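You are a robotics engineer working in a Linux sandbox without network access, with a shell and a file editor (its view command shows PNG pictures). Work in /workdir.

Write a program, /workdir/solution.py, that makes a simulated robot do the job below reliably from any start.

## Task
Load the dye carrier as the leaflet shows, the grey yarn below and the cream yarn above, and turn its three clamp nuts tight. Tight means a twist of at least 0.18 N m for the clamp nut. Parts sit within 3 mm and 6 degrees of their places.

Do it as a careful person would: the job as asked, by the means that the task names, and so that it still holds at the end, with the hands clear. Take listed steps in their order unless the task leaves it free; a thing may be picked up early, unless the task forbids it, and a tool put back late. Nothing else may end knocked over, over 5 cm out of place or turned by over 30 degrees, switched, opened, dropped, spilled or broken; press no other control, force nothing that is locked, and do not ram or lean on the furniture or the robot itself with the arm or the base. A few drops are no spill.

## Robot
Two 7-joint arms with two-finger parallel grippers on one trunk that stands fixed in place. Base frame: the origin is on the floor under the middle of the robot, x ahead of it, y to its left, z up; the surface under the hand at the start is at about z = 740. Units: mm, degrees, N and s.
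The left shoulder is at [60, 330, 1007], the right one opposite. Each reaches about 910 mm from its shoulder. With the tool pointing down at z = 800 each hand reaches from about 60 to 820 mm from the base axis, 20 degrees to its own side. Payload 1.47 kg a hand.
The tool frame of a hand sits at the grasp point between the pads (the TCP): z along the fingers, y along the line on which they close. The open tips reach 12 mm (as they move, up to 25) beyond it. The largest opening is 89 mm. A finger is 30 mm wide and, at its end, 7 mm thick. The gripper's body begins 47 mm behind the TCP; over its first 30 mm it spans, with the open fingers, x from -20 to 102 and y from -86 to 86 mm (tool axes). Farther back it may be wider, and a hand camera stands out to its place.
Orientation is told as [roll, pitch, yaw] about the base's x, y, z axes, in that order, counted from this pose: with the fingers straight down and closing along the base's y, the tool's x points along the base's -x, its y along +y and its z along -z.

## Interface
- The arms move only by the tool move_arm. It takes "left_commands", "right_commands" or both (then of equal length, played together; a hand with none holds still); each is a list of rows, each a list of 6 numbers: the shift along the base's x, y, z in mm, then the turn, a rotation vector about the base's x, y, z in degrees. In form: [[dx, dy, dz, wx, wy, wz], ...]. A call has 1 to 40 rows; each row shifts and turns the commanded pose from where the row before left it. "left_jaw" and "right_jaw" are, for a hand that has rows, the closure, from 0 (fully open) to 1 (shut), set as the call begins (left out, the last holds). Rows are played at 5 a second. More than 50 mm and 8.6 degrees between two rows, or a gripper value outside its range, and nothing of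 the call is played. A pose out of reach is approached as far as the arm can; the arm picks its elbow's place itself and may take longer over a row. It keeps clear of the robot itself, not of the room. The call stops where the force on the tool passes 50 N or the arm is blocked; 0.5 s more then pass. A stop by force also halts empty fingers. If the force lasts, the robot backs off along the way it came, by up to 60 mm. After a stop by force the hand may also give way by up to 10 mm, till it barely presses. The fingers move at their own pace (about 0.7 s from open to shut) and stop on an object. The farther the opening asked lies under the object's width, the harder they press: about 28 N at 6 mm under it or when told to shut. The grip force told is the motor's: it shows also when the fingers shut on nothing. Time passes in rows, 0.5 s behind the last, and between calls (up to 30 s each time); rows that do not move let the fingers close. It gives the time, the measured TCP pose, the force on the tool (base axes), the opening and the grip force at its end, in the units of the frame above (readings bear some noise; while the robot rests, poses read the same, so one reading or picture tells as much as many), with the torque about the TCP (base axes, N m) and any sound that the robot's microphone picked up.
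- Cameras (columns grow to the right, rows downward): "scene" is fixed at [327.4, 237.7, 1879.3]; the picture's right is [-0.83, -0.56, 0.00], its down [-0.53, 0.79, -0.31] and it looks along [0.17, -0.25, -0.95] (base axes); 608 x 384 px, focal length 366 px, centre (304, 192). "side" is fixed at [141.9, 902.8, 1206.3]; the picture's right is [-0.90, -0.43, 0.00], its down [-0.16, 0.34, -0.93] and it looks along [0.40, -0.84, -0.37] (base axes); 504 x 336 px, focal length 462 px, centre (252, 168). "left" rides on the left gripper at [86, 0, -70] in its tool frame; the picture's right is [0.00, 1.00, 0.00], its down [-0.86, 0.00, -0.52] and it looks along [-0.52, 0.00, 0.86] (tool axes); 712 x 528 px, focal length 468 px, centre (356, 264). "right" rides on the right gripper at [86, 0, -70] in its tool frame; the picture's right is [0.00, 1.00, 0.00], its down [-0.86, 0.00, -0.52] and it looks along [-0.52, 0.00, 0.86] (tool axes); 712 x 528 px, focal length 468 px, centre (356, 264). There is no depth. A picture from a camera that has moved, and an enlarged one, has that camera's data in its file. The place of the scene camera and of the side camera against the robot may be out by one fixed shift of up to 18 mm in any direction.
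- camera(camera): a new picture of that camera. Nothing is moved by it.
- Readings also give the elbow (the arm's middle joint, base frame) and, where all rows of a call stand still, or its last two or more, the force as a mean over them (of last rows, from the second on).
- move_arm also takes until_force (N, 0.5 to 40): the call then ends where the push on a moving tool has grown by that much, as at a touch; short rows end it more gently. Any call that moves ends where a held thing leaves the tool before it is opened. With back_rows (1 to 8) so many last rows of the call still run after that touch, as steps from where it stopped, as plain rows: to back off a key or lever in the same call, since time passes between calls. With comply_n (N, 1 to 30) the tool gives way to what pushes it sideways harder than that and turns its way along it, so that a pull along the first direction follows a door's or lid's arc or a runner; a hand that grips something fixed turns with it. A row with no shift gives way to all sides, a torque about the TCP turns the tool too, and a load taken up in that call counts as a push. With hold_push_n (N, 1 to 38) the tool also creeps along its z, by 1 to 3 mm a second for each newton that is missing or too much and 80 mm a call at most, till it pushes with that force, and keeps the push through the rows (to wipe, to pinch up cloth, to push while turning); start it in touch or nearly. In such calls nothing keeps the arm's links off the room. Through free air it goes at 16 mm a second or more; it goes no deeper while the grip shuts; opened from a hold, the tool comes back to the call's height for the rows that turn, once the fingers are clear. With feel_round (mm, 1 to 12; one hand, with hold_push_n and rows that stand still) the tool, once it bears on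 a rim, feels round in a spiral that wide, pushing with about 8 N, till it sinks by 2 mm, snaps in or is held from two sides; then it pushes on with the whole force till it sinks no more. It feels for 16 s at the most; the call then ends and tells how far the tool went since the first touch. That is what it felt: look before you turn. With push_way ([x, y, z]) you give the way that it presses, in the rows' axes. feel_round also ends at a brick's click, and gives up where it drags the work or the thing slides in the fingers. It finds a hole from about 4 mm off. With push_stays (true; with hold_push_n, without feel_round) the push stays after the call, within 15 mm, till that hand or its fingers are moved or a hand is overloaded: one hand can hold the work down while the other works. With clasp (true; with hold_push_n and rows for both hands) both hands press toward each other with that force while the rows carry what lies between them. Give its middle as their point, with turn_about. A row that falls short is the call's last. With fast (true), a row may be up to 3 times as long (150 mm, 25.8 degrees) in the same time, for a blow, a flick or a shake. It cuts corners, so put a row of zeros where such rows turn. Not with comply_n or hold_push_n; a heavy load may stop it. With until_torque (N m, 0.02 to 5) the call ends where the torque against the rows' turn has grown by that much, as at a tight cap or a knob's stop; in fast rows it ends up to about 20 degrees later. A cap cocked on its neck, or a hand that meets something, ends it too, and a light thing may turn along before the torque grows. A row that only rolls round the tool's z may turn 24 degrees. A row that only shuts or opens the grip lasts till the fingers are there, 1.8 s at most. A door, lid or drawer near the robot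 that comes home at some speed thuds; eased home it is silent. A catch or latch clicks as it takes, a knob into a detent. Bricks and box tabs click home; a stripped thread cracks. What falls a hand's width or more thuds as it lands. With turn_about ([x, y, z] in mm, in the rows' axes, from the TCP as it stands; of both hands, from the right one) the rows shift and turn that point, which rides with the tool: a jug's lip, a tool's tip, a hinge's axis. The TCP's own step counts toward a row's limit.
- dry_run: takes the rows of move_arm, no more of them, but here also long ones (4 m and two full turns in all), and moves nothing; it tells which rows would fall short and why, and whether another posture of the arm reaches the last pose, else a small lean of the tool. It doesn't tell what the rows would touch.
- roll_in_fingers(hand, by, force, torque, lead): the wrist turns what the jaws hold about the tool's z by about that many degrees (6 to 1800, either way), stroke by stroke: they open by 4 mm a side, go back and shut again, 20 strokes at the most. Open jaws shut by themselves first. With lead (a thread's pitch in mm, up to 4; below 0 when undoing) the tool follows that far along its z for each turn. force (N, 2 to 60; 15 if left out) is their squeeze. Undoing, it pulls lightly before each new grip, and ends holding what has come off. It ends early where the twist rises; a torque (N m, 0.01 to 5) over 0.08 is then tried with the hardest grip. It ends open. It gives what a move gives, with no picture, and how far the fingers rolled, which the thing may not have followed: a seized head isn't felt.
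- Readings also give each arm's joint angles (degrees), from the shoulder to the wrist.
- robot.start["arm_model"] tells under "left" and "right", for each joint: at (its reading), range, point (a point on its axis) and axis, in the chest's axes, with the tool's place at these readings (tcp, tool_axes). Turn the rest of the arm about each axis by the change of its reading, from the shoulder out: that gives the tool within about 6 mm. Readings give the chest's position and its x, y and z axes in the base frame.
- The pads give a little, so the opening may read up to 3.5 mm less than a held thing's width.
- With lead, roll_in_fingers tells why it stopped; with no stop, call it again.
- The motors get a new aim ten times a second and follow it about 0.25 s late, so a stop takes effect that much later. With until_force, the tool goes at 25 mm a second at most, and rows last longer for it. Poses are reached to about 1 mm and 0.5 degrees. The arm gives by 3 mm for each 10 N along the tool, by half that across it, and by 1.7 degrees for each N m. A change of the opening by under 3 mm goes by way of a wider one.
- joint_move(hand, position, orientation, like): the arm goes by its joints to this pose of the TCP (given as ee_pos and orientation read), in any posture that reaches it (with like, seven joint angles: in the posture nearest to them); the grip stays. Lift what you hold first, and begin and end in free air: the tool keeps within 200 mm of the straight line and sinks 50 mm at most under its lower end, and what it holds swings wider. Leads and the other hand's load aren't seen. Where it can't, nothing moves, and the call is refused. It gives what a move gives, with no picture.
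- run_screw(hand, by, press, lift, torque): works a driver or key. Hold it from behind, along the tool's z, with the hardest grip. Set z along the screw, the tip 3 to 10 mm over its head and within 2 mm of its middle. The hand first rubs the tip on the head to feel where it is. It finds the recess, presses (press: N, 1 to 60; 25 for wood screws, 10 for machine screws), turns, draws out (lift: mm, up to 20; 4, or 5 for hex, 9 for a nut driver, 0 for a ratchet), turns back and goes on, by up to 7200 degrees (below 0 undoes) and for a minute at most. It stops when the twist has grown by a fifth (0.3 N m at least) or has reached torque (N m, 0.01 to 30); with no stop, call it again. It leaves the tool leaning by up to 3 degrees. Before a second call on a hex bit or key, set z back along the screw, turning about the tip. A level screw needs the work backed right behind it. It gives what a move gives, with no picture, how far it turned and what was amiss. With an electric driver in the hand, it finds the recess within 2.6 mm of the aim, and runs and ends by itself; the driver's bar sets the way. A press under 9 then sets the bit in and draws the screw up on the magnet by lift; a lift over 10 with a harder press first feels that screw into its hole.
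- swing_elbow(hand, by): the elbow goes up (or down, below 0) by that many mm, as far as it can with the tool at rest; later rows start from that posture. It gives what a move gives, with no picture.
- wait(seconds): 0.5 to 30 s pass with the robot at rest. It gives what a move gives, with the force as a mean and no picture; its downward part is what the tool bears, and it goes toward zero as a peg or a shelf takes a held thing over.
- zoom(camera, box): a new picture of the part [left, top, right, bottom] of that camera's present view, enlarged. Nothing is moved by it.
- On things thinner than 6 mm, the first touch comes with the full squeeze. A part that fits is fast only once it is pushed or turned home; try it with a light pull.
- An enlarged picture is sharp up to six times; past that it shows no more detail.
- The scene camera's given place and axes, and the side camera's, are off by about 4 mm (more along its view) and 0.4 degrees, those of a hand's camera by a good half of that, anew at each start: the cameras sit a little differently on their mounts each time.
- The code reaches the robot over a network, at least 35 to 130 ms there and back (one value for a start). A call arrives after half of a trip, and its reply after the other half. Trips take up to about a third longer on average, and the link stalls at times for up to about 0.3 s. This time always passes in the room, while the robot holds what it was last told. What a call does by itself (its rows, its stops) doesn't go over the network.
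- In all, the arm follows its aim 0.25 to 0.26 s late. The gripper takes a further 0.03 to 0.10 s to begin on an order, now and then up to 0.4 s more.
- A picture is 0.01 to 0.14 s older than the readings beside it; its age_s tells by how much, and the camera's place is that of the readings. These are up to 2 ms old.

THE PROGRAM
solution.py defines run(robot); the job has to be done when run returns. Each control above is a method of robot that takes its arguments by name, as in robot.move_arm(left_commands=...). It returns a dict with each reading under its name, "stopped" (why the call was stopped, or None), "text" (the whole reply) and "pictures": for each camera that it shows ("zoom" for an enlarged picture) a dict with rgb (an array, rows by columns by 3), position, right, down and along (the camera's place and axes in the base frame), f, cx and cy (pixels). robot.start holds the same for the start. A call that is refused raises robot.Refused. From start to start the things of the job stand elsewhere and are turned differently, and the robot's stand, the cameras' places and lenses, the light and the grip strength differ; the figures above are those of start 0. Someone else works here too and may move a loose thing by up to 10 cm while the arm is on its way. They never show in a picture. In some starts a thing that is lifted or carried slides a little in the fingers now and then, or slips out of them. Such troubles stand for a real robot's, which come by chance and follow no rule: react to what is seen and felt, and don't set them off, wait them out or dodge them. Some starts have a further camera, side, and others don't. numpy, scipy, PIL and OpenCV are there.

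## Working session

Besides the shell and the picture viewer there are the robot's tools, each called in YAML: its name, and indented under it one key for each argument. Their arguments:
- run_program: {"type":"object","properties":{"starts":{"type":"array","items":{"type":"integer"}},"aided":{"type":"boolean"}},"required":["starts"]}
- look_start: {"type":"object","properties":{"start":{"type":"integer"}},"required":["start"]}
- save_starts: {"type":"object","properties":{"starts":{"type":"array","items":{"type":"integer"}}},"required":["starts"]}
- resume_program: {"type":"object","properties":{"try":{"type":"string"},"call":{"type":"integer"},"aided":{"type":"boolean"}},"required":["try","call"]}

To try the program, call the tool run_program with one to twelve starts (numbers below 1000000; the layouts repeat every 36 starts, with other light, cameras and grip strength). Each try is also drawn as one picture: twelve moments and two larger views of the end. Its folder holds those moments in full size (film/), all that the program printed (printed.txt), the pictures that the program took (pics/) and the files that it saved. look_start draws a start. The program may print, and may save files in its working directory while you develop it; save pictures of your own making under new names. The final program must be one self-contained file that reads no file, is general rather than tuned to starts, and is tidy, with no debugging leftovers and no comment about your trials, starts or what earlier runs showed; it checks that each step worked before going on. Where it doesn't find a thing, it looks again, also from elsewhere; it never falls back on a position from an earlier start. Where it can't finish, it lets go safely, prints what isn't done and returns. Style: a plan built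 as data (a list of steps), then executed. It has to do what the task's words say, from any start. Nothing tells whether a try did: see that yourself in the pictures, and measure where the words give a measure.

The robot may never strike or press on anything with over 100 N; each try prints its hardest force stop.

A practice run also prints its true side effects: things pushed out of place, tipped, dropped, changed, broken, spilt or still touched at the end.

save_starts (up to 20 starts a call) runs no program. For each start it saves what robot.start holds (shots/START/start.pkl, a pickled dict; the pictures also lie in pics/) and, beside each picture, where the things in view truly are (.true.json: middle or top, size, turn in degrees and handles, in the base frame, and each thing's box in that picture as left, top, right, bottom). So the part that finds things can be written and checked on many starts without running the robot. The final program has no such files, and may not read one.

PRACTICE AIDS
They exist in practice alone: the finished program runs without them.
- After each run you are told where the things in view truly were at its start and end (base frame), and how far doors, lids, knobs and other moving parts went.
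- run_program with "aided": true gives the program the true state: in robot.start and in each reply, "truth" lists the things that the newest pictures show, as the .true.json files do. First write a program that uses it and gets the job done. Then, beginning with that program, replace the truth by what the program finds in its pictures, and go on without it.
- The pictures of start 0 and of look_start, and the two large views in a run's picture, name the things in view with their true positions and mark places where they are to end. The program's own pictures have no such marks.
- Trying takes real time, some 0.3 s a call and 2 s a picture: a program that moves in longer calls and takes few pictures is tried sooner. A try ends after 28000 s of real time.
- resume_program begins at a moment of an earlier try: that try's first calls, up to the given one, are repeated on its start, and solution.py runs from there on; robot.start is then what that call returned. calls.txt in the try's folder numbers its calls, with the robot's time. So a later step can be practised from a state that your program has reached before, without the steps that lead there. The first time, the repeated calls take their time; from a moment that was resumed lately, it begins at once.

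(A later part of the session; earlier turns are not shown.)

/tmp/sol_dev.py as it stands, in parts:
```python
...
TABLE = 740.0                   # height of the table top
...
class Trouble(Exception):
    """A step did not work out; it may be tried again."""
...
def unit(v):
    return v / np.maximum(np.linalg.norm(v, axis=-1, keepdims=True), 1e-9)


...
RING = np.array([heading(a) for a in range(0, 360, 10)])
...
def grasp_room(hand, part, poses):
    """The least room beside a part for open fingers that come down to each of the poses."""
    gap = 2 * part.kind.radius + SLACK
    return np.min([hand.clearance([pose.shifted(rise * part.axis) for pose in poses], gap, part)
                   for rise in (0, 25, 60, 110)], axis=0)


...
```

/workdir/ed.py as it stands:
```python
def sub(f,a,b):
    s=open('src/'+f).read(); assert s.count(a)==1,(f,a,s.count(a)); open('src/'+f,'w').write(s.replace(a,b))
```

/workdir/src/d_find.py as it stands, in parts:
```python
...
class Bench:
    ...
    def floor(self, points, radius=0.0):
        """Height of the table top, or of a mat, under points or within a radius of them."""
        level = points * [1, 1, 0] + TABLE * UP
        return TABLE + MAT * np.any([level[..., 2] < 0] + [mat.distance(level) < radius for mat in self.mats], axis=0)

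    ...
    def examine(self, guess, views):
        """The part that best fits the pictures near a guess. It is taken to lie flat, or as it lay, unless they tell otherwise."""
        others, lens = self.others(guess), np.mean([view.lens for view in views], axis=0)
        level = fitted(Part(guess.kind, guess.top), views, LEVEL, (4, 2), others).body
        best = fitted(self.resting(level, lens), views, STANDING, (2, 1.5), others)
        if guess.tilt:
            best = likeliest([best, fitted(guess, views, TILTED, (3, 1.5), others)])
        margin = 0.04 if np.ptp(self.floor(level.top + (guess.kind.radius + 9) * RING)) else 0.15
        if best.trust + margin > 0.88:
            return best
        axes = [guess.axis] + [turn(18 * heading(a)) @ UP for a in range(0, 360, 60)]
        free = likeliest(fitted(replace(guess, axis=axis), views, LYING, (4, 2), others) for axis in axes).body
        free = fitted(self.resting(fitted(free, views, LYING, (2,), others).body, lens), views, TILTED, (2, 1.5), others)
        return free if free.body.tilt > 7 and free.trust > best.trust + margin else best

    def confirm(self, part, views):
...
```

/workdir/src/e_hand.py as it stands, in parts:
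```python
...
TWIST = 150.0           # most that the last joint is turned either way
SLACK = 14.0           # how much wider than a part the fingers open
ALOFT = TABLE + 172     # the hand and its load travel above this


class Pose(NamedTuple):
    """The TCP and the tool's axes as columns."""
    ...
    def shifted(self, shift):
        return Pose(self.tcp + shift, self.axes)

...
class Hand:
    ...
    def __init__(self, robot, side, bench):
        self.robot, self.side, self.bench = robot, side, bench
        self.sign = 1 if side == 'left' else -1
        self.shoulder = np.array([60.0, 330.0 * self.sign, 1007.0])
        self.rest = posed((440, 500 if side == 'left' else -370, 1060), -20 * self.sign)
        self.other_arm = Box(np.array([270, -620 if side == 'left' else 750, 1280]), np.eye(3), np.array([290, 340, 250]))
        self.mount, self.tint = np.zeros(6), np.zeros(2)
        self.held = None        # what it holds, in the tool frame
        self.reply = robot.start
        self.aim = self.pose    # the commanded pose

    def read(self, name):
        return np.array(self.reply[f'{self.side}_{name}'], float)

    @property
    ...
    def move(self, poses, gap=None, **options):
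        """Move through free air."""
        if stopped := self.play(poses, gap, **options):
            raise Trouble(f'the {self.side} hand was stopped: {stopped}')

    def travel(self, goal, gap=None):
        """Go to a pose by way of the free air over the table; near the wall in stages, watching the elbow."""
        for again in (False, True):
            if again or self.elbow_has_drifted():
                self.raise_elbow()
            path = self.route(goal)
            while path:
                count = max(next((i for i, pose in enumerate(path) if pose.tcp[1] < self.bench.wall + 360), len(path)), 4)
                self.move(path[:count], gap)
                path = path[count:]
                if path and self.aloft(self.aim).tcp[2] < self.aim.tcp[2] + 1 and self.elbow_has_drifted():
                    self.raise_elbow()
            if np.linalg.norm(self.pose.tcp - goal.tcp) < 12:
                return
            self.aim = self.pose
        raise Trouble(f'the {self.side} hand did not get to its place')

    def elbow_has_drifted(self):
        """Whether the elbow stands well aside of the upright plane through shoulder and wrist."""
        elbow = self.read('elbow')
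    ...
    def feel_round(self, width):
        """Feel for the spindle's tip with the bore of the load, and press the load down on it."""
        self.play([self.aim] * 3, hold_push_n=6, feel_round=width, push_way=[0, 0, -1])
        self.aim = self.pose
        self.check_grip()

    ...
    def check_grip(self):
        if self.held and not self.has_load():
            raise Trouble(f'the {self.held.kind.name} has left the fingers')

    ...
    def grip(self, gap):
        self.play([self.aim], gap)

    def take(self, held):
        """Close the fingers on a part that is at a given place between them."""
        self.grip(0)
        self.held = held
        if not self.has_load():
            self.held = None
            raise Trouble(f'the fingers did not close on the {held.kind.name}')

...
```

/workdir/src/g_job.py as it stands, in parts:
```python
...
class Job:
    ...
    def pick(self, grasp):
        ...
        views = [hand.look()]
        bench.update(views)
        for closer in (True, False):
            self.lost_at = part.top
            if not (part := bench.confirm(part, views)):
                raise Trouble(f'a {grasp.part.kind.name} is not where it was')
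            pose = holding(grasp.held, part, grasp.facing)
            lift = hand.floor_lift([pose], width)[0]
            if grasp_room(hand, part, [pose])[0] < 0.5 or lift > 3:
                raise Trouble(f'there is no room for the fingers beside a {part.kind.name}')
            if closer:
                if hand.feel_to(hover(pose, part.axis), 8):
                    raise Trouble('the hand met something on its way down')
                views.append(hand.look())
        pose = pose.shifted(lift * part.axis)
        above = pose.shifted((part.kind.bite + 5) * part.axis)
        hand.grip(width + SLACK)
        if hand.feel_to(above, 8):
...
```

View /workdir/v/a.png

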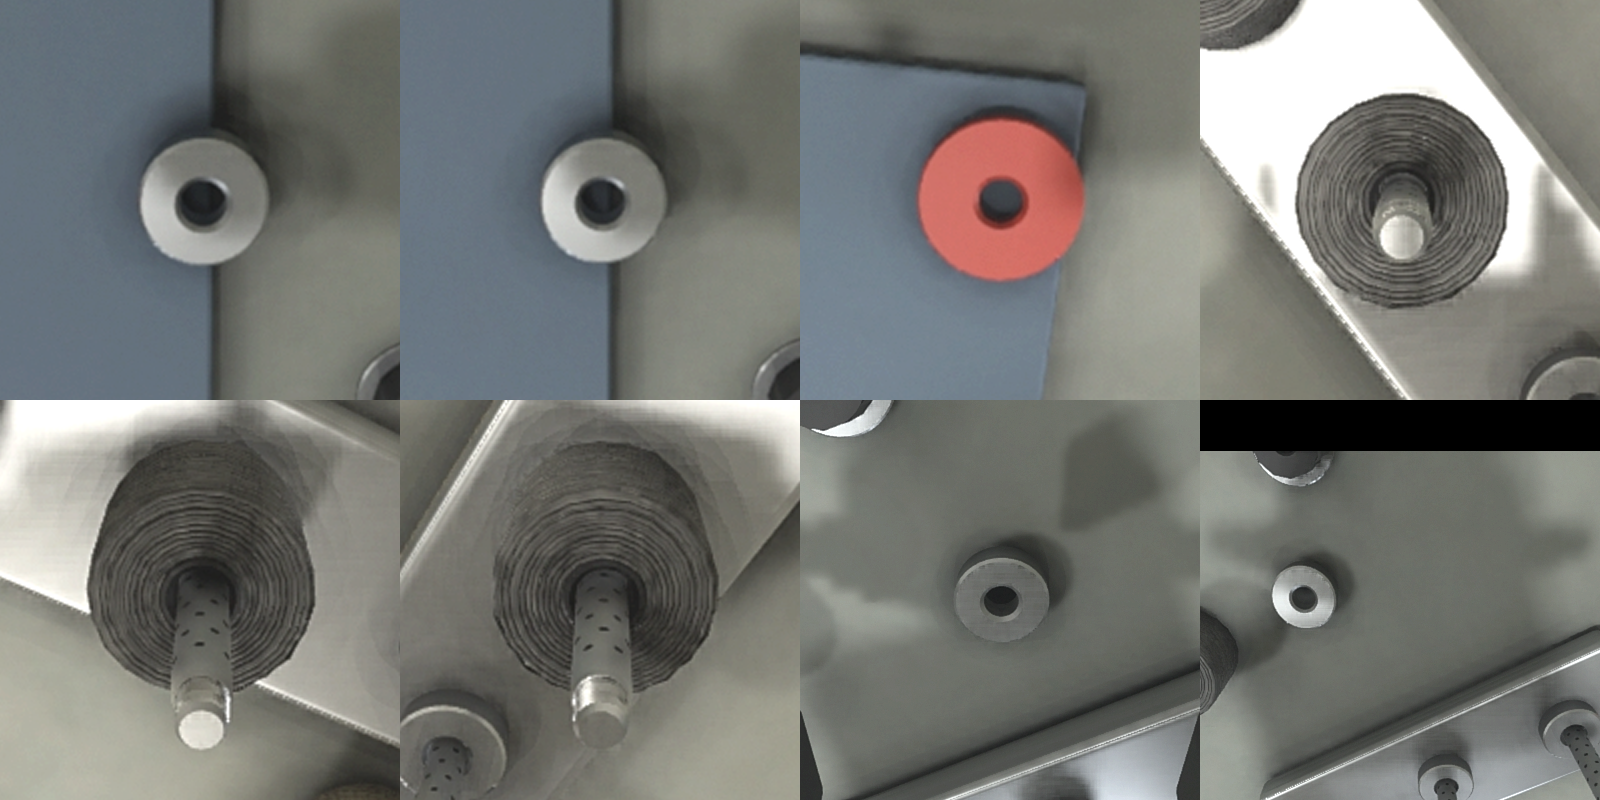

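```bash
cd /workdir && python3 - <<'E'
from ed import sub
sub('d_find.py','''        margin = 0.04 if np.ptp(self.floor(level.top + (guess.kind.radius + 9) * RING)) else 0.15
        if best.trust + margin > 0.88:
            return best
''','''        off_mat = unit((TABLE - self.floor(level.top + (guess.kind.radius + 9) * RING)) @ RING)
        if best.trust > (0.84 if np.linalg.norm(off_mat) > 0.5 else 0.73):
            return best
''')
sub('d_find.py','''        return free if free.body.tilt > 7 and free.trust > best.trust + margin else best
''','''        margin = 0.04 if off_mat @ unit(free.body.axis * [1, 1, 0]) > 0.7 else 0.15
        return free if free.body.tilt > 7 and free.trust > best.trust + margin else best
''')
sub('g_job.py','''            if grasp_room(hand, part, [pose])[0] < 0.5 or lift > 3:
''','''            if grasp_room(hand, part, [pose])[0] < 0.5 or lift > 3 and not closer:
''')
sub('e_hand.py','''        self.grip(0)
        self.held = held
''','''        self.grip(2 * held.kind.radius - SQUEEZE)
        self.held = held
''')
sub('e_hand.py','''SLACK = 14.0           # how much wider than a part the fingers open
''','''SLACK = 14.0            # how much wider than a part the fingers open
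SQUEEZE = 8.0           # how much narrower they are told to close; that gives their full force
''')
sub('e_hand.py','''                raise Trouble(f'the {self.side} hand did not get to its place')
            self.move([Pose(''','''                raise Trouble(f'the {self.side} hand did not get to its place')
            if shift @ self.read('ft_force') < -4 * np.linalg.norm(shift):
                raise Trouble(f'something is in the way of the {self.side} hand')
            self.move([Pose(''')
sub('e_hand.py','''        self.aim = self.pose
        self.check_grip()

    def has_load''','''        self.aim = self.pose
        self.move([self.aim.shifted(GIVE * self.read('ft_force') * [1, 1, 0])])
        self.check_grip()

    def has_load''')
sub('e_hand.py','''ALOFT = TABLE''','''GIVE = 0.15             # how far the arm gives for each newton across the tool
ALOFT = TABLE''')
sub('e_hand.py','''"""Feel for the spindle's tip with the bore of the load, and press the load down on it."""''','''"""Feel for the spindle's tip with the bore of the load, press the load down on it and ease off sideways."""''')
E
./build.sh x_log.py; grep -h "regrip\|settled" runs/019_start16/log.txt | wc -l; W=150 ./lg 019_start16 | grep -A22 "^ 628 .*tighten"
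```

```text
70
 628 1286.3 tighten 2
 630 1292.3 car[559.84 159.57 740.]12.32 [0.78]
 630 1292.3 on_spindle clamp[643.27 177.79 896.02][0. 0. 1.]
 631 1295.0 mv l 8 ['until_force'] [643.8 178.2 906.] F [0.5 0.1 -0.5] T [-0.03 0.01 -0.02] yaw -54.4 gap 44.8 0.0 
 632 1296.1 settled [-0.28 -0.02 -0.17] [0.28 -0.05 -0.32]
 633 1297.6 mv l 1 ['left_jaw'] [643. 178.2 906.] F [2.4 1.5 0.3] T [0.05 -0.06 0.01] yaw -54.9 gap 31.5 27.0 
 634 1305.4 mv l 35 ['until_torque'] [643.1 178.3 904.7] F [-0.7 3.4 0.9] T [-0.1 -0.15 0.05] yaw 25.2 gap 31.5 27.1 
 634 1305.4 stroke (279.80 False) [642.1 177.3 904.4]
 635 1307.3 mv l 1 ['left_jaw'] [643.1 178.2 904.7] F [-0.3 -0.6 0.9] T [-0.01 0.01 -0.02] yaw 24.9 gap 44.8 0.1 
 638 1317.2 settled [0.32 -0.02 0.09] [-0.09 0.3 -0.06]
 639 1318.3 mv l 1 ['left_jaw'] [643.4 178.1 904.8] F [1. 0.5 -0.3] T [0.01 0. 0.02] yaw -54.7 gap 30.9 27.0 
 640 1326.2 mv l 36 ['until_torque'] [643.7 178.7 903.6] F [-0.1 1.2 -0.2] T [0.07 -0.02 -0.02] yaw 25.1 gap 30.9 27.2 
 640 1326.2 stroke (280.11 False) [643.3 177.9 903.7]
 641 1327.2 mv l 1 ['left_jaw'] [643.7 178.7 903.6] F [0.6 -0.9 -0.3] T [0.05 -0.03 -0.02] yaw 25.1 gap 45.1 0.1 
 642 1335.1 settled [0.02 0.08 -0.24] [-0.11 -0.2 0.04]
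 643 1336.1 mv l 1 ['left_jaw'] [643.2 178. 903.5] F [1. 0.1 0.] T [-0.03 0. 0.03] yaw -54.6 gap 32.0 26.7 
 644 1344.0 mv l 36 ['until_torque'] [643.3 178.5 902.2] F [0.3 3.2 1.2] T [0.02 0.02 0.03] yaw 25.0 gap 32.0 26.8 
 644 1344.0 stroke (280.00 False) [642.9 177.7 902.2]
 645 1345.0 mv l 1 ['left_jaw'] [644.1 177.3 901.9] F [0. -0.3 -0.1] T [-0.02 0.01 0.03] yaw 25.5 gap 44.8 0.1 
 650 1357.1 settled [-0.08 0.58 0.33] [-0.21 -0.39 0.04]
 651 1358.2 mv l 1 ['left_jaw'] [643. 178.5 902.7] F [-0.1 -0.2 -0.3] T [0. 0.01 -0.01] yaw -54.6 gap 31.6 26.7 
 652 1365.8 mv l 35 ['until_torque'] [642.9 178.3 901.5] F [-3. 2.1 0.1] T [-0.02 -0.03 -0.02] yaw 25.4 gap 31.6 27.0 
 652 1365.8 stroke (279.90 False) [642.8 178. 901.9]
```

run_program:
  starts: [22,23,25,26,27,28,29,30,31,32,34,35]

```text
start 22: the program ran to its end; ended at 1327 s after 674 calls; force stops 0; side effects: none; picture: runs/020_start22/film.png
truly, at the start (base frame, mm): dye carrier middle [593.0, 109.0, 809.0], turned -79.0 degrees; grey yarn package middle [804.0, 347.0, 761.0], turned 24.0 degrees; grey yarn package middle [465.0, 56.0, 761.0], turned 174.0 degrees; grey yarn package middle [728.0, 246.0, 761.0], turned -128.0 degrees; cream yarn package middle [582.0, 519.0, 761.0], turned 45.0 degrees; cream yarn package middle [495.0, 338.0, 770.0], turned -4.0 degrees; cream yarn package middle [416.0, 182.0, 761.0], turned -118.0 degrees; steel seat middle [408.0, -392.0, 755.0], turned -150.0 degrees; red spacer middle [842.0, -279.0, 744.0], turned -176.0 degrees; steel seat middle [567.0, -92.0, 746.0], turned -94.0 degrees; red spacer middle [754.0, -78.0, 744.0], turned -172.0 degrees; steel seat middle [620.0, -445.0, 746.0], turned 109.0 degrees; red spacer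 middle [416.0, -51.0, 744.0], turned -165.0 degrees; clamp nut middle [742.0, 81.0, 750.0], turned -52.0 degrees; clamp nut middle [627.0, -347.0, 759.0], turned 75.0 degrees; clamp nut middle [750.0, -193.0, 750.0], turned 128.0 degrees
truly, at the end (base frame, mm): dye carrier middle [592.0, 109.0, 809.0], turned -79.0 degrees; grey yarn package middle [574.0, 193.0, 798.0], turned 9.0 degrees; grey yarn package middle [591.0, 109.0, 798.0], turned -165.0 degrees; grey yarn package middle [608.0, 26.0, 798.0], turned 178.0 degrees; cream yarn package middle [608.0, 26.0, 849.0], turned -10.0 degrees; cream yarn package middle [591.0, 110.0, 849.0], turned -19.0 degrees; cream yarn package middle [574.0, 193.0, 849.0], turned -109.0 degrees; steel seat middle [609.0, 26.0, 770.0], turned -105.0 degrees; red spacer middle [574.0, 192.0, 823.0], turned -130.0 degrees; steel seat middle [575.0, 192.0, 770.0], turned -77.0 degrees; red spacer middle [591.0, 109.0, 823.0], turned -177.0 degrees; steel seat middle [591.0, 109.0, 770.0], turned 135.0 degrees; red spacer middle [608.0, 26.0, 823.0], turned -146.0 degrees; clamp nut middle [575.0, 193.0, 880.0], turned 164.0 degrees; clamp nut middle [609.0, 26.0, 880.0], turned -56.0 degrees; clamp nut middle [592.0, 109.0, 880.0], turned -5.0 degrees
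Done.

start 23: the program ran to its end; ended at 1394 s after 689 calls; force stops 0; side effects: none; picture: runs/020_start23/film.png
truly, at the start (base frame, mm): dye carrier middle [652.0, 42.0, 809.0], turned -95.0 degrees; grey yarn package middle [389.0, 374.0, 768.0], turned -166.0 degrees; grey yarn package middle [468.0, 490.0, 770.0], turned 171.0 degrees; grey yarn package middle [712.0, 572.0, 761.0], turned 112.0 degrees; cream yarn package middle [680.0, 367.0, 770.0], turned -176.0 degrees; cream yarn package middle [526.0, 300.0, 768.0], turned 139.0 degrees; cream yarn package middle [562.0, 217.0, 761.0], turned -95.0 degrees; steel seat middle [759.0, -211.0, 746.0], turned 19.0 degrees; red spacer middle [430.0, 128.0, 744.0], turned -171.0 degrees; steel seat middle [725.0, -358.0, 746.0], turned -126.0 degrees; red spacer middle [544.0, 5.0, 744.0], turned 34.0 degrees; steel seat middle [693.0, -259.0, 753.0], turned 19.0 degrees; red spacer middle [577.0, -308.0, 753.0], turned -94.0 degrees; clamp nut middle [522.0, -103.0, 758.0], turned 145.0 degrees; clamp nut middle [381.0, -34.0, 750.0], turned -124.0 degrees; clamp nut middle [661.0, -383.0, 750.0], turned 79.0 degrees
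truly, at the end (base frame, mm): dye carrier middle [652.0, 42.0, 809.0], turned -95.0 degrees; grey yarn package middle [644.0, -43.0, 798.0], turned 115.0 degrees; grey yarn package middle [651.0, 43.0, 798.0], turned 116.0 degrees; grey yarn package middle [659.0, 127.0, 798.0], turned 74.0 degrees; cream yarn package middle [651.0, 42.0, 849.0], turned 153.0 degrees; cream yarn package middle [659.0, 127.0, 849.0], turned 134.0 degrees; cream yarn package middle [644.0, -42.0, 849.0], turned -113.0 degrees; steel seat middle [652.0, 42.0, 770.0], turned 73.0 degrees; red spacer middle [651.0, 42.0, 823.0], turned -177.0 degrees; steel seat middle [644.0, -42.0, 770.0], turned -98.0 degrees; red spacer middle [659.0, 127.0, 823.0], turned 162.0 degrees; steel seat middle [659.0, 127.0, 770.0], turned 18.0 degrees; red spacer middle [644.0, -43.0, 823.0], turned -65.0 degrees; clamp nut middle [659.0, 127.0, 880.0], turned 10.0 degrees; clamp nut middle [652.0, 42.0, 880.0], turned 93.0 degrees; clamp nut middle [644.0, -43.0, 880.0], turned 11.0 degrees
Trouble with "put a steel seat on spindle 2": the fingers did not close on the steel seat
Done.

start 25: the program ran to its end; ended at 1339 s after 673 calls; force stops 0; side effects: none; picture: runs/020_start25/film.png
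truly, at the start (base frame, mm): dye carrier middle [593.0, 109.0, 809.0], turned -90.0 degrees; grey yarn package middle [535.0, 462.0, 770.0], turned -178.0 degrees; grey yarn package middle [745.0, 519.0, 770.0], turned -170.0 degrees; grey yarn package middle [618.0, 569.0, 761.0], turned -38.0 degrees; cream yarn package middle [481.0, 235.0, 761.0], turned 19.0 degrees; cream yarn package middle [781.0, 163.0, 761.0], turned 138.0 degrees; cream yarn package middle [514.0, 341.0, 770.0], turned 179.0 degrees; steel seat middle [817.0, 3.0, 746.0], turned -129.0 degrees; red spacer middle [591.0, -411.0, 744.0], turned 71.0 degrees; steel seat middle [716.0, -221.0, 755.0], turned 148.0 degrees; red spacer middle [502.0, -72.0, 744.0], turned 22.0 degrees; steel seat middle [800.0, -161.0, 751.0], turned -29.0 degrees; red spacer middle [498.0, -361.0, 750.0], turned -90.0 degrees; clamp nut middle [471.0, -172.0, 750.0], turned 168.0 degrees; clamp nut middle [668.0, -63.0, 750.0], turned -153.0 degrees; clamp nut middle [771.0, -285.0, 759.0], turned -5.0 degrees
truly, at the end (base frame, mm): dye carrier middle [592.0, 109.0, 809.0], turned -90.0 degrees; grey yarn package middle [592.0, 194.0, 798.0], turned 154.0 degrees; grey yarn package middle [591.0, 24.0, 798.0], turned 148.0 degrees; grey yarn package middle [592.0, 109.0, 798.0], turned -93.0 degrees; cream yarn package middle [592.0, 110.0, 849.0], turned -23.0 degrees; cream yarn package middle [591.0, 24.0, 849.0], turned 120.0 degrees; cream yarn package middle [592.0, 194.0, 849.0], turned 163.0 degrees; steel seat middle [592.0, 194.0, 770.0], turned -131.0 degrees; red spacer middle [592.0, 24.0, 823.0], turned 112.0 degrees; steel seat middle [592.0, 24.0, 770.0], turned 169.0 degrees;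 red spacer middle [592.0, 194.0, 823.0], turned 55.0 degrees; steel seat middle [592.0, 109.0, 770.0], turned -22.0 degrees; red spacer middle [592.0, 109.0, 823.0], turned 27.0 degrees; clamp nut middle [593.0, 194.0, 880.0], turned 17.0 degrees; clamp nut middle [592.0, 109.0, 880.0], turned 18.0 degrees; clamp nut middle [592.0, 24.0, 880.0], turned -148.0 degrees
Done.

start 26: the program ran to its end; ended at 1514 s after 735 calls; force stops 0; side effects: none; picture: runs/020_start26/film.png
truly, at the start (base frame, mm): dye carrier middle [496.0, 10.0, 809.0], turned 166.0 degrees; grey yarn package middle [472.0, 208.0, 761.0], turned -48.0 degrees; grey yarn package middle [450.0, 418.0, 770.0], turned 165.0 degrees; grey yarn package middle [668.0, 470.0, 768.0], turned 172.0 degrees; cream yarn package middle [706.0, 72.0, 761.0], turned 173.0 degrees; cream yarn package middle [728.0, 351.0, 761.0], turned 175.0 degrees; cream yarn package middle [686.0, 185.0, 761.0], turned 47.0 degrees; steel seat middle [391.0, -338.0, 754.0], turned -151.0 degrees; red spacer middle [481.0, -459.0, 744.0], turned 106.0 degrees; steel seat middle [834.0, -352.0, 746.0], turned -123.0 degrees; red spacer middle [517.0, -106.0, 744.0], turned -179.0 degrees; steel seat middle [517.0, -267.0, 755.0], turned 92.0 degrees; red spacer middle [605.0, -154.0, 753.0], turned 64.0 degrees; clamp nut middle [426.0, -124.0, 750.0], turned 121.0 degrees; clamp nut middle [667.0, -249.0, 759.0], turned 36.0 degrees; clamp nut middle [590.0, -243.0, 759.0], turned -155.0 degrees
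truly, at the end (base frame, mm): dye carrier middle [495.0, 10.0, 809.0], turned 166.0 degrees; grey yarn package middle [412.0, 30.0, 798.0], turned -53.0 degrees; grey yarn package middle [494.0, 10.0, 798.0], turned 135.0 degrees; grey yarn package middle [577.0, -11.0, 798.0], turned 132.0 degrees; cream yarn package middle [412.0, 30.0, 849.0], turned 150.0 degrees; cream yarn package middle [577.0, -10.0, 849.0], turned 138.0 degrees; cream yarn package middle [494.0, 10.0, 849.0], turned 40.0 degrees; steel seat middle [413.0, 30.0, 770.0], turned 24.0 degrees; red spacer middle [412.0, 30.0, 823.0], turned 134.0 degrees; steel seat middle [494.0, 9.0, 770.0], turned -63.0 degrees; red spacer middle [494.0, 10.0, 823.0], turned -150.0 degrees; steel seat middle [578.0, -11.0, 770.0], turned 103.0 degrees; red spacer middle [578.0, -11.0, 823.0], turned 80.0 degrees; clamp nut middle [412.0, 30.0, 880.0], turned -53.0 degrees; clamp nut middle [578.0, -10.0, 880.0], turned -109.0 degrees; clamp nut middle [495.0, 10.0, 880.0], turned 67.0 degrees
Trouble with "put a steel seat on spindle 3": the left hand did not get to its place
Trouble with "put a steel seat on spindle 3": there is no room for the fingers beside a steel seat
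Trouble with "put a steel seat on spindle 3": there is no room for the fingers beside a steel seat
Trouble with "put a grey yarn package on spindle 2": a grey yarn package is not where it was
Trouble with "put a red spacer on spindle 3": the right hand was stopped: stopped in row 4 (right hand): the held thing left the tool; t
Trouble with "put a cream yarn package on spindle 3": the cream yarn package has slid in the fingers
Done.

start 27: the program ran to its end; ended at 1410 s after 676 calls; force stops 0; side effects: none; picture: runs/020_start27/film.png
truly, at the start (base frame, mm): dye carrier middle [572.0, 106.0, 809.0], turned 85.0 degrees; grey yarn package middle [598.0, 463.0, 770.0], turned -168.0 degrees; grey yarn package middle [445.0, 447.0, 770.0], turned 15.0 degrees; grey yarn package middle [758.0, 341.0, 761.0], turned -55.0 degrees; cream yarn package middle [403.0, 131.0, 761.0], turned -109.0 degrees; cream yarn package middle [610.0, 351.0, 770.0], turned -175.0 degrees; cream yarn package middle [701.0, 166.0, 761.0], turned 70.0 degrees; steel seat middle [722.0, -51.0, 746.0], turned 76.0 degrees; red spacer middle [819.0, -275.0, 744.0], turned 85.0 degrees; steel seat middle [571.0, -368.0, 755.0], turned 153.0 degrees; red spacer middle [539.0, -460.0, 744.0], turned -43.0 degrees; steel seat middle [477.0, 41.0, 746.0], turned 144.0 degrees; red spacer middle [465.0, -44.0, 744.0], turned 156.0 degrees; clamp nut middle [756.0, -362.0, 750.0], turned -48.0 degrees; clamp nut middle [575.0, -90.0, 750.0], turned 115.0 degrees; clamp nut middle [394.0, -335.0, 756.0], turned 98.0 degrees
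truly, at the end (base frame, mm): dye carrier middle [572.0, 106.0, 809.0], turned 85.0 degrees; grey yarn package middle [579.0, 191.0, 798.0], turned 153.0 degrees; grey yarn package middle [565.0, 21.0, 798.0], turned -26.0 degrees; grey yarn package middle [571.0, 106.0, 798.0], turned -84.0 degrees; cream yarn package middle [578.0, 191.0, 849.0], turned -100.0 degrees; cream yarn package middle [571.0, 106.0, 849.0], turned 155.0 degrees; cream yarn package middle [565.0, 21.0, 849.0], turned 65.0 degrees; steel seat middle [572.0, 106.0, 770.0], turned 97.0 degrees; red spacer middle [578.0, 191.0, 823.0], turned 129.0 degrees; steel seat middle [564.0, 21.0, 770.0], turned 174.0 degrees; red spacer middle [571.0, 106.0, 823.0], turned 38.0 degrees; steel seat middle [579.0, 191.0, 770.0], turned 174.0 degrees; red spacer middle [564.0, 21.0, 823.0], turned 164.0 degrees; clamp nut middle [572.0, 106.0, 880.0], turned 176.0 degrees; clamp nut middle [579.0, 191.0, 880.0], turned -26.0 degrees; clamp nut middle [564.0, 21.0, 880.0], turned 75.0 degrees
Trouble with "put a grey yarn package on spindle 1": a grey yarn package is not where it was
Trouble with "put a grey yarn package on spindle 3": the left hand was stopped: stopped in row 9 (left hand): the held thing left the tool; the
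Done.

start 28: the program ran to its end; ended at 1460 s after 764 calls; force stops 0; side effects: none; picture: runs/020_start28/film.png
truly, at the start (base frame, mm): dye carrier middle [678.0, 195.0, 809.0], turned -1.0 degrees; grey yarn package middle [695.0, 451.0, 770.0], turned -24.0 degrees; grey yarn package middle [500.0, 253.0, 761.0], turned -168.0 degrees; grey yarn package middle [570.0, 511.0, 770.0], turned -16.0 degrees; cream yarn package middle [496.0, 364.0, 766.0], turned 135.0 degrees; cream yarn package middle [825.0, 418.0, 767.0], turned 134.0 degrees; cream yarn package middle [624.0, 100.0, 761.0], turned -15.0 degrees; steel seat middle [596.0, -60.0, 746.0], turned 50.0 degrees; red spacer middle [544.0, 19.0, 744.0], turned 108.0 degrees; steel seat middle [602.0, -241.0, 755.0], turned -15.0 degrees; red spacer middle [786.0, 43.0, 744.0], turned -99.0 degrees; steel seat middle [487.0, -198.0, 751.0], turned 2.0 degrees; red spacer middle [668.0, 2.0, 744.0], turned 82.0 degrees; clamp nut middle [891.0, -195.0, 750.0], turned 104.0 degrees; clamp nut middle [560.0, -331.0, 759.0], turned -25.0 degrees; clamp nut middle [712.0, -375.0, 759.0], turned -98.0 degrees
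truly, at the end (base frame, mm): dye carrier middle [678.0, 195.0, 809.0], turned -1.0 degrees; grey yarn package middle [763.0, 194.0, 798.0], turned -52.0 degrees; grey yarn package middle [592.0, 197.0, 798.0], turned 178.0 degrees; grey yarn package middle [679.0, 196.0, 798.0], turned -56.0 degrees; cream yarn package middle [593.0, 196.0, 849.0], turned 120.0 degrees; cream yarn package middle [762.0, 193.0, 849.0], turned 111.0 degrees; cream yarn package middle [677.0, 195.0, 849.0], turned 30.0 degrees; steel seat middle [593.0, 197.0, 770.0], turned 69.0 degrees; red spacer middle [593.0, 197.0, 823.0], turned 128.0 degrees; steel seat middle [763.0, 193.0, 770.0], turned 81.0 degrees; red spacer middle [763.0, 193.0, 823.0], turned -89.0 degrees; steel seat middle [678.0, 195.0, 770.0], turned 86.0 degrees; red spacer middle [678.0, 195.0, 823.0], turned 90.0 degrees; clamp nut middle [678.0, 195.0, 880.0], turned -125.0 degrees; clamp nut middle [763.0, 193.0, 880.0], turned 133.0 degrees; clamp nut middle [593.0, 197.0, 880.0], turned 54.0 degrees
Done.

start 29: the program ran to its end; ended at 1371 s after 703 calls; force stops 0; side effects: none; picture: runs/020_start29/film.png
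truly, at the start (base frame, mm): dye carrier middle [653.0, -11.0, 809.0], turned -91.0 degrees; grey yarn package middle [726.0, 178.0, 761.0], turned -54.0 degrees; grey yarn package middle [603.0, 252.0, 770.0], turned -68.0 degrees; grey yarn package middle [729.0, 301.0, 770.0], turned -16.0 degrees; cream yarn package middle [787.0, 81.0, 761.0], turned -158.0 degrees; cream yarn package middle [725.0, 430.0, 770.0], turned 64.0 degrees; cream yarn package middle [499.0, 279.0, 770.0], turned 93.0 degrees; steel seat middle [652.0, -251.0, 755.0], turned -142.0 degrees; red spacer middle [531.0, -528.0, 744.0], turned 150.0 degrees; steel seat middle [754.0, -203.0, 753.0], turned 28.0 degrees; red spacer middle [853.0, -161.0, 744.0], turned 112.0 degrees; steel seat middle [616.0, -338.0, 755.0], turned -115.0 degrees; red spacer middle [761.0, -436.0, 753.0], turned -161.0 degrees; clamp nut middle [509.0, -16.0, 750.0], turned -136.0 degrees; clamp nut middle [766.0, -14.0, 750.0], turned -151.0 degrees; clamp nut middle [611.0, -505.0, 750.0], turned -168.0 degrees
truly, at the end (base frame, mm): dye carrier middle [653.0, -11.0, 809.0], turned -91.0 degrees; grey yarn package middle [651.0, -96.0, 798.0], turned -73.0 degrees; grey yarn package middle [652.0, -11.0, 798.0], turned -55.0 degrees; grey yarn package middle [654.0, 74.0, 798.0], turned -45.0 degrees; cream yarn package middle [651.0, -96.0, 849.0], turned -164.0 degrees; cream yarn package middle [652.0, -11.0, 849.0], turned -8.0 degrees; cream yarn package middle [654.0, 74.0, 849.0], turned 75.0 degrees; steel seat middle [653.0, -12.0, 770.0], turned -152.0 degrees; red spacer middle [651.0, -96.0, 823.0], turned -173.0 degrees; steel seat middle [654.0, 74.0, 770.0], turned 19.0 degrees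; red spacer middle [654.0, 73.0, 823.0], turned 131.0 degrees; steel seat middle [652.0, -96.0, 770.0], turned -94.0 degrees; red spacer middle [652.0, -11.0, 823.0], turned -120.0 degrees; clamp nut middle [654.0, 74.0, 880.0], turned 69.0 degrees; clamp nut middle [651.0, -96.0, 880.0], turned -5.0 degrees; clamp nut middle [653.0, -11.0, 880.0], turned 60.0 degrees
Trouble with "put a steel seat on spindle 2": the fingers did not close on the steel seat
Done.

start 30: the program ran to its end; ended at 1355 s after 713 calls; force stops 0; side effects: none; picture: runs/020_start30/film.png
truly, at the start (base frame, mm): dye carrier middle [557.0, -67.0, 809.0], turned 180.0 degrees; grey yarn package middle [536.0, 204.0, 770.0], turned -19.0 degrees; grey yarn package middle [606.0, 417.0, 761.0], turned -114.0 degrees; grey yarn package middle [632.0, 255.0, 770.0], turned 9.0 degrees; cream yarn package middle [508.0, 296.0, 770.0], turned -54.0 degrees; cream yarn package middle [573.0, 98.0, 761.0], turned -85.0 degrees; cream yarn package middle [355.0, 97.0, 761.0], turned -73.0 degrees; steel seat middle [683.0, -357.0, 746.0], turned 76.0 degrees; red spacer middle [358.0, -466.0, 753.0], turned -110.0 degrees; steel seat middle [618.0, -322.0, 755.0], turned 89.0 degrees; red spacer middle [523.0, -213.0, 744.0], turned -110.0 degrees; steel seat middle [593.0, -175.0, 746.0], turned 24.0 degrees; red spacer middle [330.0, -290.0, 750.0], turned -26.0 degrees; clamp nut middle [658.0, 34.0, 750.0], turned 127.0 degrees; clamp nut middle [724.0, -444.0, 750.0], turned 147.0 degrees; clamp nut middle [576.0, -401.0, 759.0], turned 1.0 degrees
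truly, at the end (base frame, mm): dye carrier middle [556.0, -67.0, 809.0], turned 179.0 degrees; grey yarn package middle [641.0, -69.0, 798.0], turned -37.0 degrees; grey yarn package middle [556.0, -67.0, 798.0], turned -179.0 degrees; grey yarn package middle [471.0, -67.0, 798.0], turned -25.0 degrees; cream yarn package middle [471.0, -67.0, 849.0], turned -99.0 degrees; cream yarn package middle [556.0, -67.0, 849.0], turned -91.0 degrees; cream yarn package middle [641.0, -69.0, 849.0], turned -104.0 degrees; steel seat middle [556.0, -68.0, 770.0], turned 106.0 degrees; red spacer middle [471.0, -66.0, 823.0], turned -56.0 degrees; steel seat middle [641.0, -69.0, 770.0], turned 119.0 degrees; red spacer middle [556.0, -68.0, 823.0], turned -98.0 degrees; steel seat middle [472.0, -67.0, 770.0], turned 38.0 degrees; red spacer middle [641.0, -69.0, 823.0], turned 50.0 degrees; clamp nut middle [556.0, -67.0, 880.0], turned -33.0 degrees; clamp nut middle [471.0, -66.0, 880.0], turned 31.0 degrees; clamp nut middle [641.0, -69.0, 880.0], turned -124.0 degrees
Trouble with "put a clamp nut on spindle 1": the clamp nut has slid in the fingers
Done.

start 31: the program ran to its end; ended at 1385 s after 722 calls; force stops 0; side effects: none; picture: runs/020_start31/film.png
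truly, at the start (base frame, mm): dye carrier middle [615.0, 40.0, 809.0], turned -90.0 degrees; grey yarn package middle [442.0, 204.0, 761.0], turned -42.0 degrees; grey yarn package middle [597.0, 536.0, 761.0], turned -80.0 degrees; grey yarn package middle [554.0, 317.0, 770.0], turned -120.0 degrees; cream yarn package middle [734.0, 159.0, 761.0], turned -178.0 degrees; cream yarn package middle [508.0, 421.0, 770.0], turned 37.0 degrees; cream yarn package middle [523.0, 146.0, 761.0], turned 177.0 degrees; steel seat middle [490.0, 78.0, 746.0], turned 71.0 degrees; red spacer middle [579.0, -154.0, 750.0], turned 26.0 degrees; steel seat middle [497.0, -11.0, 746.0], turned -58.0 degrees; red spacer middle [650.0, -360.0, 753.0], turned -175.0 degrees; steel seat middle [758.0, -210.0, 746.0], turned 57.0 degrees; red spacer middle [731.0, -44.0, 744.0], turned -74.0 degrees; clamp nut middle [611.0, -476.0, 750.0], turned 161.0 degrees; clamp nut middle [666.0, -213.0, 759.0], turned -59.0 degrees; clamp nut middle [802.0, -306.0, 750.0], turned 71.0 degrees
truly, at the end (base frame, mm): dye carrier middle [614.0, 40.0, 809.0], turned -90.0 degrees; grey yarn package middle [614.0, -45.0, 798.0], turned -74.0 degrees; grey yarn package middle [613.0, 125.0, 798.0], turned -120.0 degrees; grey yarn package middle [614.0, 41.0, 798.0], turned -151.0 degrees; cream yarn package middle [614.0, 41.0, 849.0], turned 165.0 degrees; cream yarn package middle [614.0, -45.0, 849.0], turned -36.0 degrees; cream yarn package middle [614.0, 125.0, 849.0], turned 173.0 degrees; steel seat middle [614.0, 40.0, 770.0], turned 55.0 degrees; red spacer middle [614.0, 125.0, 823.0], turned 71.0 degrees; steel seat middle [614.0, 125.0, 770.0], turned -22.0 degrees; red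 spacer middle [614.0, 40.0, 823.0], turned -144.0 degrees; steel seat middle [614.0, -44.0, 770.0], turned 64.0 degrees; red spacer middle [614.0, -45.0, 823.0], turned -69.0 degrees; clamp nut middle [614.0, -45.0, 880.0], turned 59.0 degrees; clamp nut middle [614.0, 40.0, 880.0], turned 68.0 degrees; clamp nut middle [614.0, 125.0, 880.0], turned -124.0 degrees
Trouble with "put a clamp nut on spindle 1": the clamp nut has slid in the fingers
Trouble with "put a clamp nut on spindle 2": the right hand was stopped: stopped in row 3 (right hand): the held thing left the tool; t
Done.

start 32: the program ran to its end; ended at 1332 s after 660 calls; force stops 0; side effects: none; picture: runs/020_start32/film.png
truly, at the start (base frame, mm): dye carrier middle [509.0, -59.0, 809.0], turned -87.0 degrees; grey yarn package middle [547.0, 405.0, 767.0], turned -105.0 degrees; grey yarn package middle [624.0, 77.0, 761.0], turned 79.0 degrees; grey yarn package middle [405.0, 353.0, 770.0], turned -108.0 degrees; cream yarn package middle [530.0, 123.0, 761.0], turned 22.0 degrees; cream yarn package middle [400.0, 103.0, 761.0], turned 117.0 degrees; cream yarn package middle [357.0, 194.0, 770.0], turned -158.0 degrees; steel seat middle [390.0, -150.0, 746.0], turned -90.0 degrees; red spacer middle [383.0, -26.0, 744.0], turned 140.0 degrees; steel seat middle [448.0, -385.0, 755.0], turned -173.0 degrees; red spacer middle [583.0, -539.0, 744.0], turned 35.0 degrees; steel seat middle [609.0, -188.0, 746.0], turned -139.0 degrees; red spacer middle [371.0, -445.0, 753.0], turned -45.0 degrees; clamp nut middle [493.0, -272.0, 759.0], turned -157.0 degrees; clamp nut middle [607.0, -97.0, 750.0], turned -177.0 degrees; clamp nut middle [428.0, -597.0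, 750.0], turned -135.0 degrees
truly, at the end (base frame, mm): dye carrier middle [509.0, -59.0, 809.0], turned -87.0 degrees; grey yarn package middle [509.0, -59.0, 798.0], turned -161.0 degrees; grey yarn package middle [512.0, -144.0, 798.0], turned 59.0 degrees; grey yarn package middle [505.0, 25.0, 798.0], turned -137.0 degrees; cream yarn package middle [505.0, 26.0, 849.0], turned 5.0 degrees; cream yarn package middle [509.0, -59.0, 849.0], turned 99.0 degrees; cream yarn package middle [512.0, -143.0, 849.0], turned -180.0 degrees; steel seat middle [512.0, -144.0, 770.0], turned -82.0 degrees; red spacer middle [512.0, -144.0, 823.0], turned 144.0 degrees; steel seat middle [505.0, 26.0, 770.0], turned -115.0 degrees; red spacer middle [509.0, -59.0, 823.0], turned 89.0 degrees; steel seat middle [509.0, -59.0, 770.0], turned -113.0 degrees; red spacer middle [505.0, 26.0, 823.0], turned 23.0 degrees; clamp nut middle [509.0, -59.0, 880.0], turned 57.0 degrees; clamp nut middle [512.0, -144.0, 880.0], turned -57.0 degrees; clamp nut middle [505.0, 26.0, 880.0], turned 126.0 degrees
Done.

start 34: the program ran to its end; ended at 1424 s after 714 calls; force stops 0; side effects: none; picture: runs/020_start34/film.png
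truly, at the start (base frame, mm): dye carrier middle [648.0, 18.0, 809.0], turned 69.0 degrees; grey yarn package middle [731.0, 219.0, 766.0], turned 166.0 degrees; grey yarn package middle [492.0, 501.0, 761.0], turned -150.0 degrees; grey yarn package middle [405.0, 60.0, 761.0], turned -175.0 degrees; cream yarn package middle [512.0, 43.0, 761.0], turned -85.0 degrees; cream yarn package middle [643.0, 319.0, 770.0], turned 15.0 degrees; cream yarn package middle [513.0, 214.0, 770.0], turned 4.0 degrees; steel seat middle [531.0, -86.0, 746.0], turned 86.0 degrees; red spacer middle [771.0, -438.0, 744.0], turned -123.0 degrees; steel seat middle [450.0, -180.0, 746.0], turned -122.0 degrees; red spacer middle [700.0, -162.0, 744.0], turned 108.0 degrees; steel seat middle [396.0, -287.0, 755.0], turned -102.0 degrees; red spacer middle [800.0, -291.0, 744.0], turned -56.0 degrees; clamp nut middle [402.0, -11.0, 750.0], turned 4.0 degrees; clamp nut middle [454.0, -83.0, 750.0], turned -82.0 degrees; clamp nut middle [535.0, -265.0, 759.0], turned -154.0 degrees
truly, at the end (base frame, mm): dye carrier middle [648.0, 17.0, 809.0], turned 69.0 degrees; grey yarn package middle [648.0, 18.0, 798.0], turned -173.0 degrees; grey yarn package middle [678.0, 97.0, 798.0], turned -166.0 degrees; grey yarn package middle [618.0, -63.0, 798.0], turned 164.0 degrees; cream yarn package middle [618.0, -62.0, 849.0], turned -91.0 degrees; cream yarn package middle [679.0, 97.0, 849.0], turned -1.0 degrees; cream yarn package middle [648.0, 17.0, 849.0], turned 45.0 degrees; steel seat middle [679.0, 97.0, 770.0], turned -128.0 degrees; red spacer middle [679.0, 97.0, 823.0], turned -57.0 degrees; steel seat middle [648.0, 17.0, 770.0], turned -89.0 degrees; red spacer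 middle [618.0, -62.0, 823.0], turned 127.0 degrees; steel seat middle [618.0, -63.0, 770.0], turned -78.0 degrees; red spacer middle [648.0, 17.0, 823.0], turned -25.0 degrees; clamp nut middle [678.0, 97.0, 880.0], turned -138.0 degrees; clamp nut middle [618.0, -62.0, 880.0], turned 93.0 degrees; clamp nut middle [648.0, 17.0, 880.0], turned 35.0 degrees
Trouble with "put a steel seat on spindle 2": a steel seat is not where it was
Trouble with "put a steel seat on spindle 2": a steel seat is not where it was
Trouble with "put a grey yarn package on spindle 3": the left hand was stopped: stopped in row 16 (left hand): the held thing left the tool; th
Done.

start 35: the program ran to its end; ended at 530 s after 298 calls; force stops 0; side effects: none; picture: runs/020_start35/film.png
truly, at the start (base frame, mm): dye carrier middle [625.0, -29.0, 809.0], turned -90.0 degrees; grey yarn package middle [661.0, 367.0, 770.0], turned 3.0 degrees; grey yarn package middle [553.0, 372.0, 770.0], turned 129.0 degrees; grey yarn package middle [499.0, 270.0, 770.0], turned -43.0 degrees; cream yarn package middle [796.0, 220.0, 761.0], turned 44.0 degrees; cream yarn package middle [492.0, 131.0, 761.0], turned -87.0 degrees; cream yarn package middle [722.0, 103.0, 761.0], turned 161.0 degrees; steel seat middle [535.0, -32.0, 746.0], turned 51.0 degrees; red spacer middle [429.0, -420.0, 744.0], turned 77.0 degrees; steel seat middle [789.0, -185.0, 746.0], turned -163.0 degrees; red spacer middle [561.0, -481.0, 751.0], turned -19.0 degrees; steel seat middle [491.0, -139.0, 746.0], turned -111.0 degrees; red spacer middle [724.0, -488.0, 750.0], turned 47.0 degrees; clamp nut middle [735.0, -96.0, 750.0], turned -63.0 degrees; clamp nut middle [473.0, 52.0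, 750.0], turned -175.0 degrees; clamp nut middle [624.0, -249.0, 759.0], turned 91.0 degrees
truly, at the end (base frame, mm): dye carrier middle [625.0, -29.0, 809.0], turned -90.0 degrees; grey yarn package middle [625.0, -114.0, 798.0], turned -27.0 degrees; grey yarn package middle [625.0, 56.0, 798.0], turned 100.0 degrees; grey yarn package middle [624.0, -28.0, 798.0], turned -45.0 degrees; cream yarn package middle [796.0, 220.0, 761.0], turned 44.0 degrees; cream yarn package middle [492.0, 131.0, 761.0], turned -87.0 degrees; cream yarn package middle [722.0, 103.0, 761.0], turned 161.0 degrees; steel seat middle [625.0, 56.0, 770.0], turned 163.0 degrees; red spacer middle [625.0, -113.0, 823.0], turned 104.0 degrees; steel seat middle [625.0, -113.0, 770.0], turned -165.0 degrees; red spacer middle [561.0, -481.0, 751.0], turned -19.0 degrees; steel seat middle [625.0, -29.0, 770.0], turned -111.0 degrees; red spacer middle [724.0, -488.0, 750.0], turned 47.0 degrees; clamp nut middle [735.0, -96.0, 750.0], turned -63.0 degrees; clamp nut middle [473.0, 52.0, 750.0], turned -175.0 degrees; clamp nut middle [624.0, -249.0, 759.0], turned 91.0 degrees
Trouble with "put a red spacer on spindle 2": no red spacer can be reached
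Trouble with "put a red spacer on spindle 2": no red spacer can be reached
Trouble with "put a red spacer on spindle 2": no red spacer can be reached
Trouble with "put a red spacer on spindle 2": no red spacer can be reached
Trouble with "put a red spacer on spindle 2": no red spacer can be reached
Trouble with "put a red spacer on spindle 2": no red spacer can be reached
Trouble with "put a red spacer on spindle 2": no red spacer can be reached
Trouble with "put a red spacer on spindle 2": no red spacer can be reached
Trouble with "put a red spacer on spindle 2": no red spacer can be reached
Not done: put a red spacer on spindle 2; put a red spacer on spindle 3; put a cream yarn package on spindle 1; put a cream yarn package on spindle 2; put a cream yarn package on spindle 3; put a clamp nut on spindle 1; turn the nut on spindle 1 tight; put a clamp nut on spindle 2; turn the nut on spindle 2 tight; put a clamp nut on spindle 3; turn the nut on spindle 3 tight
```

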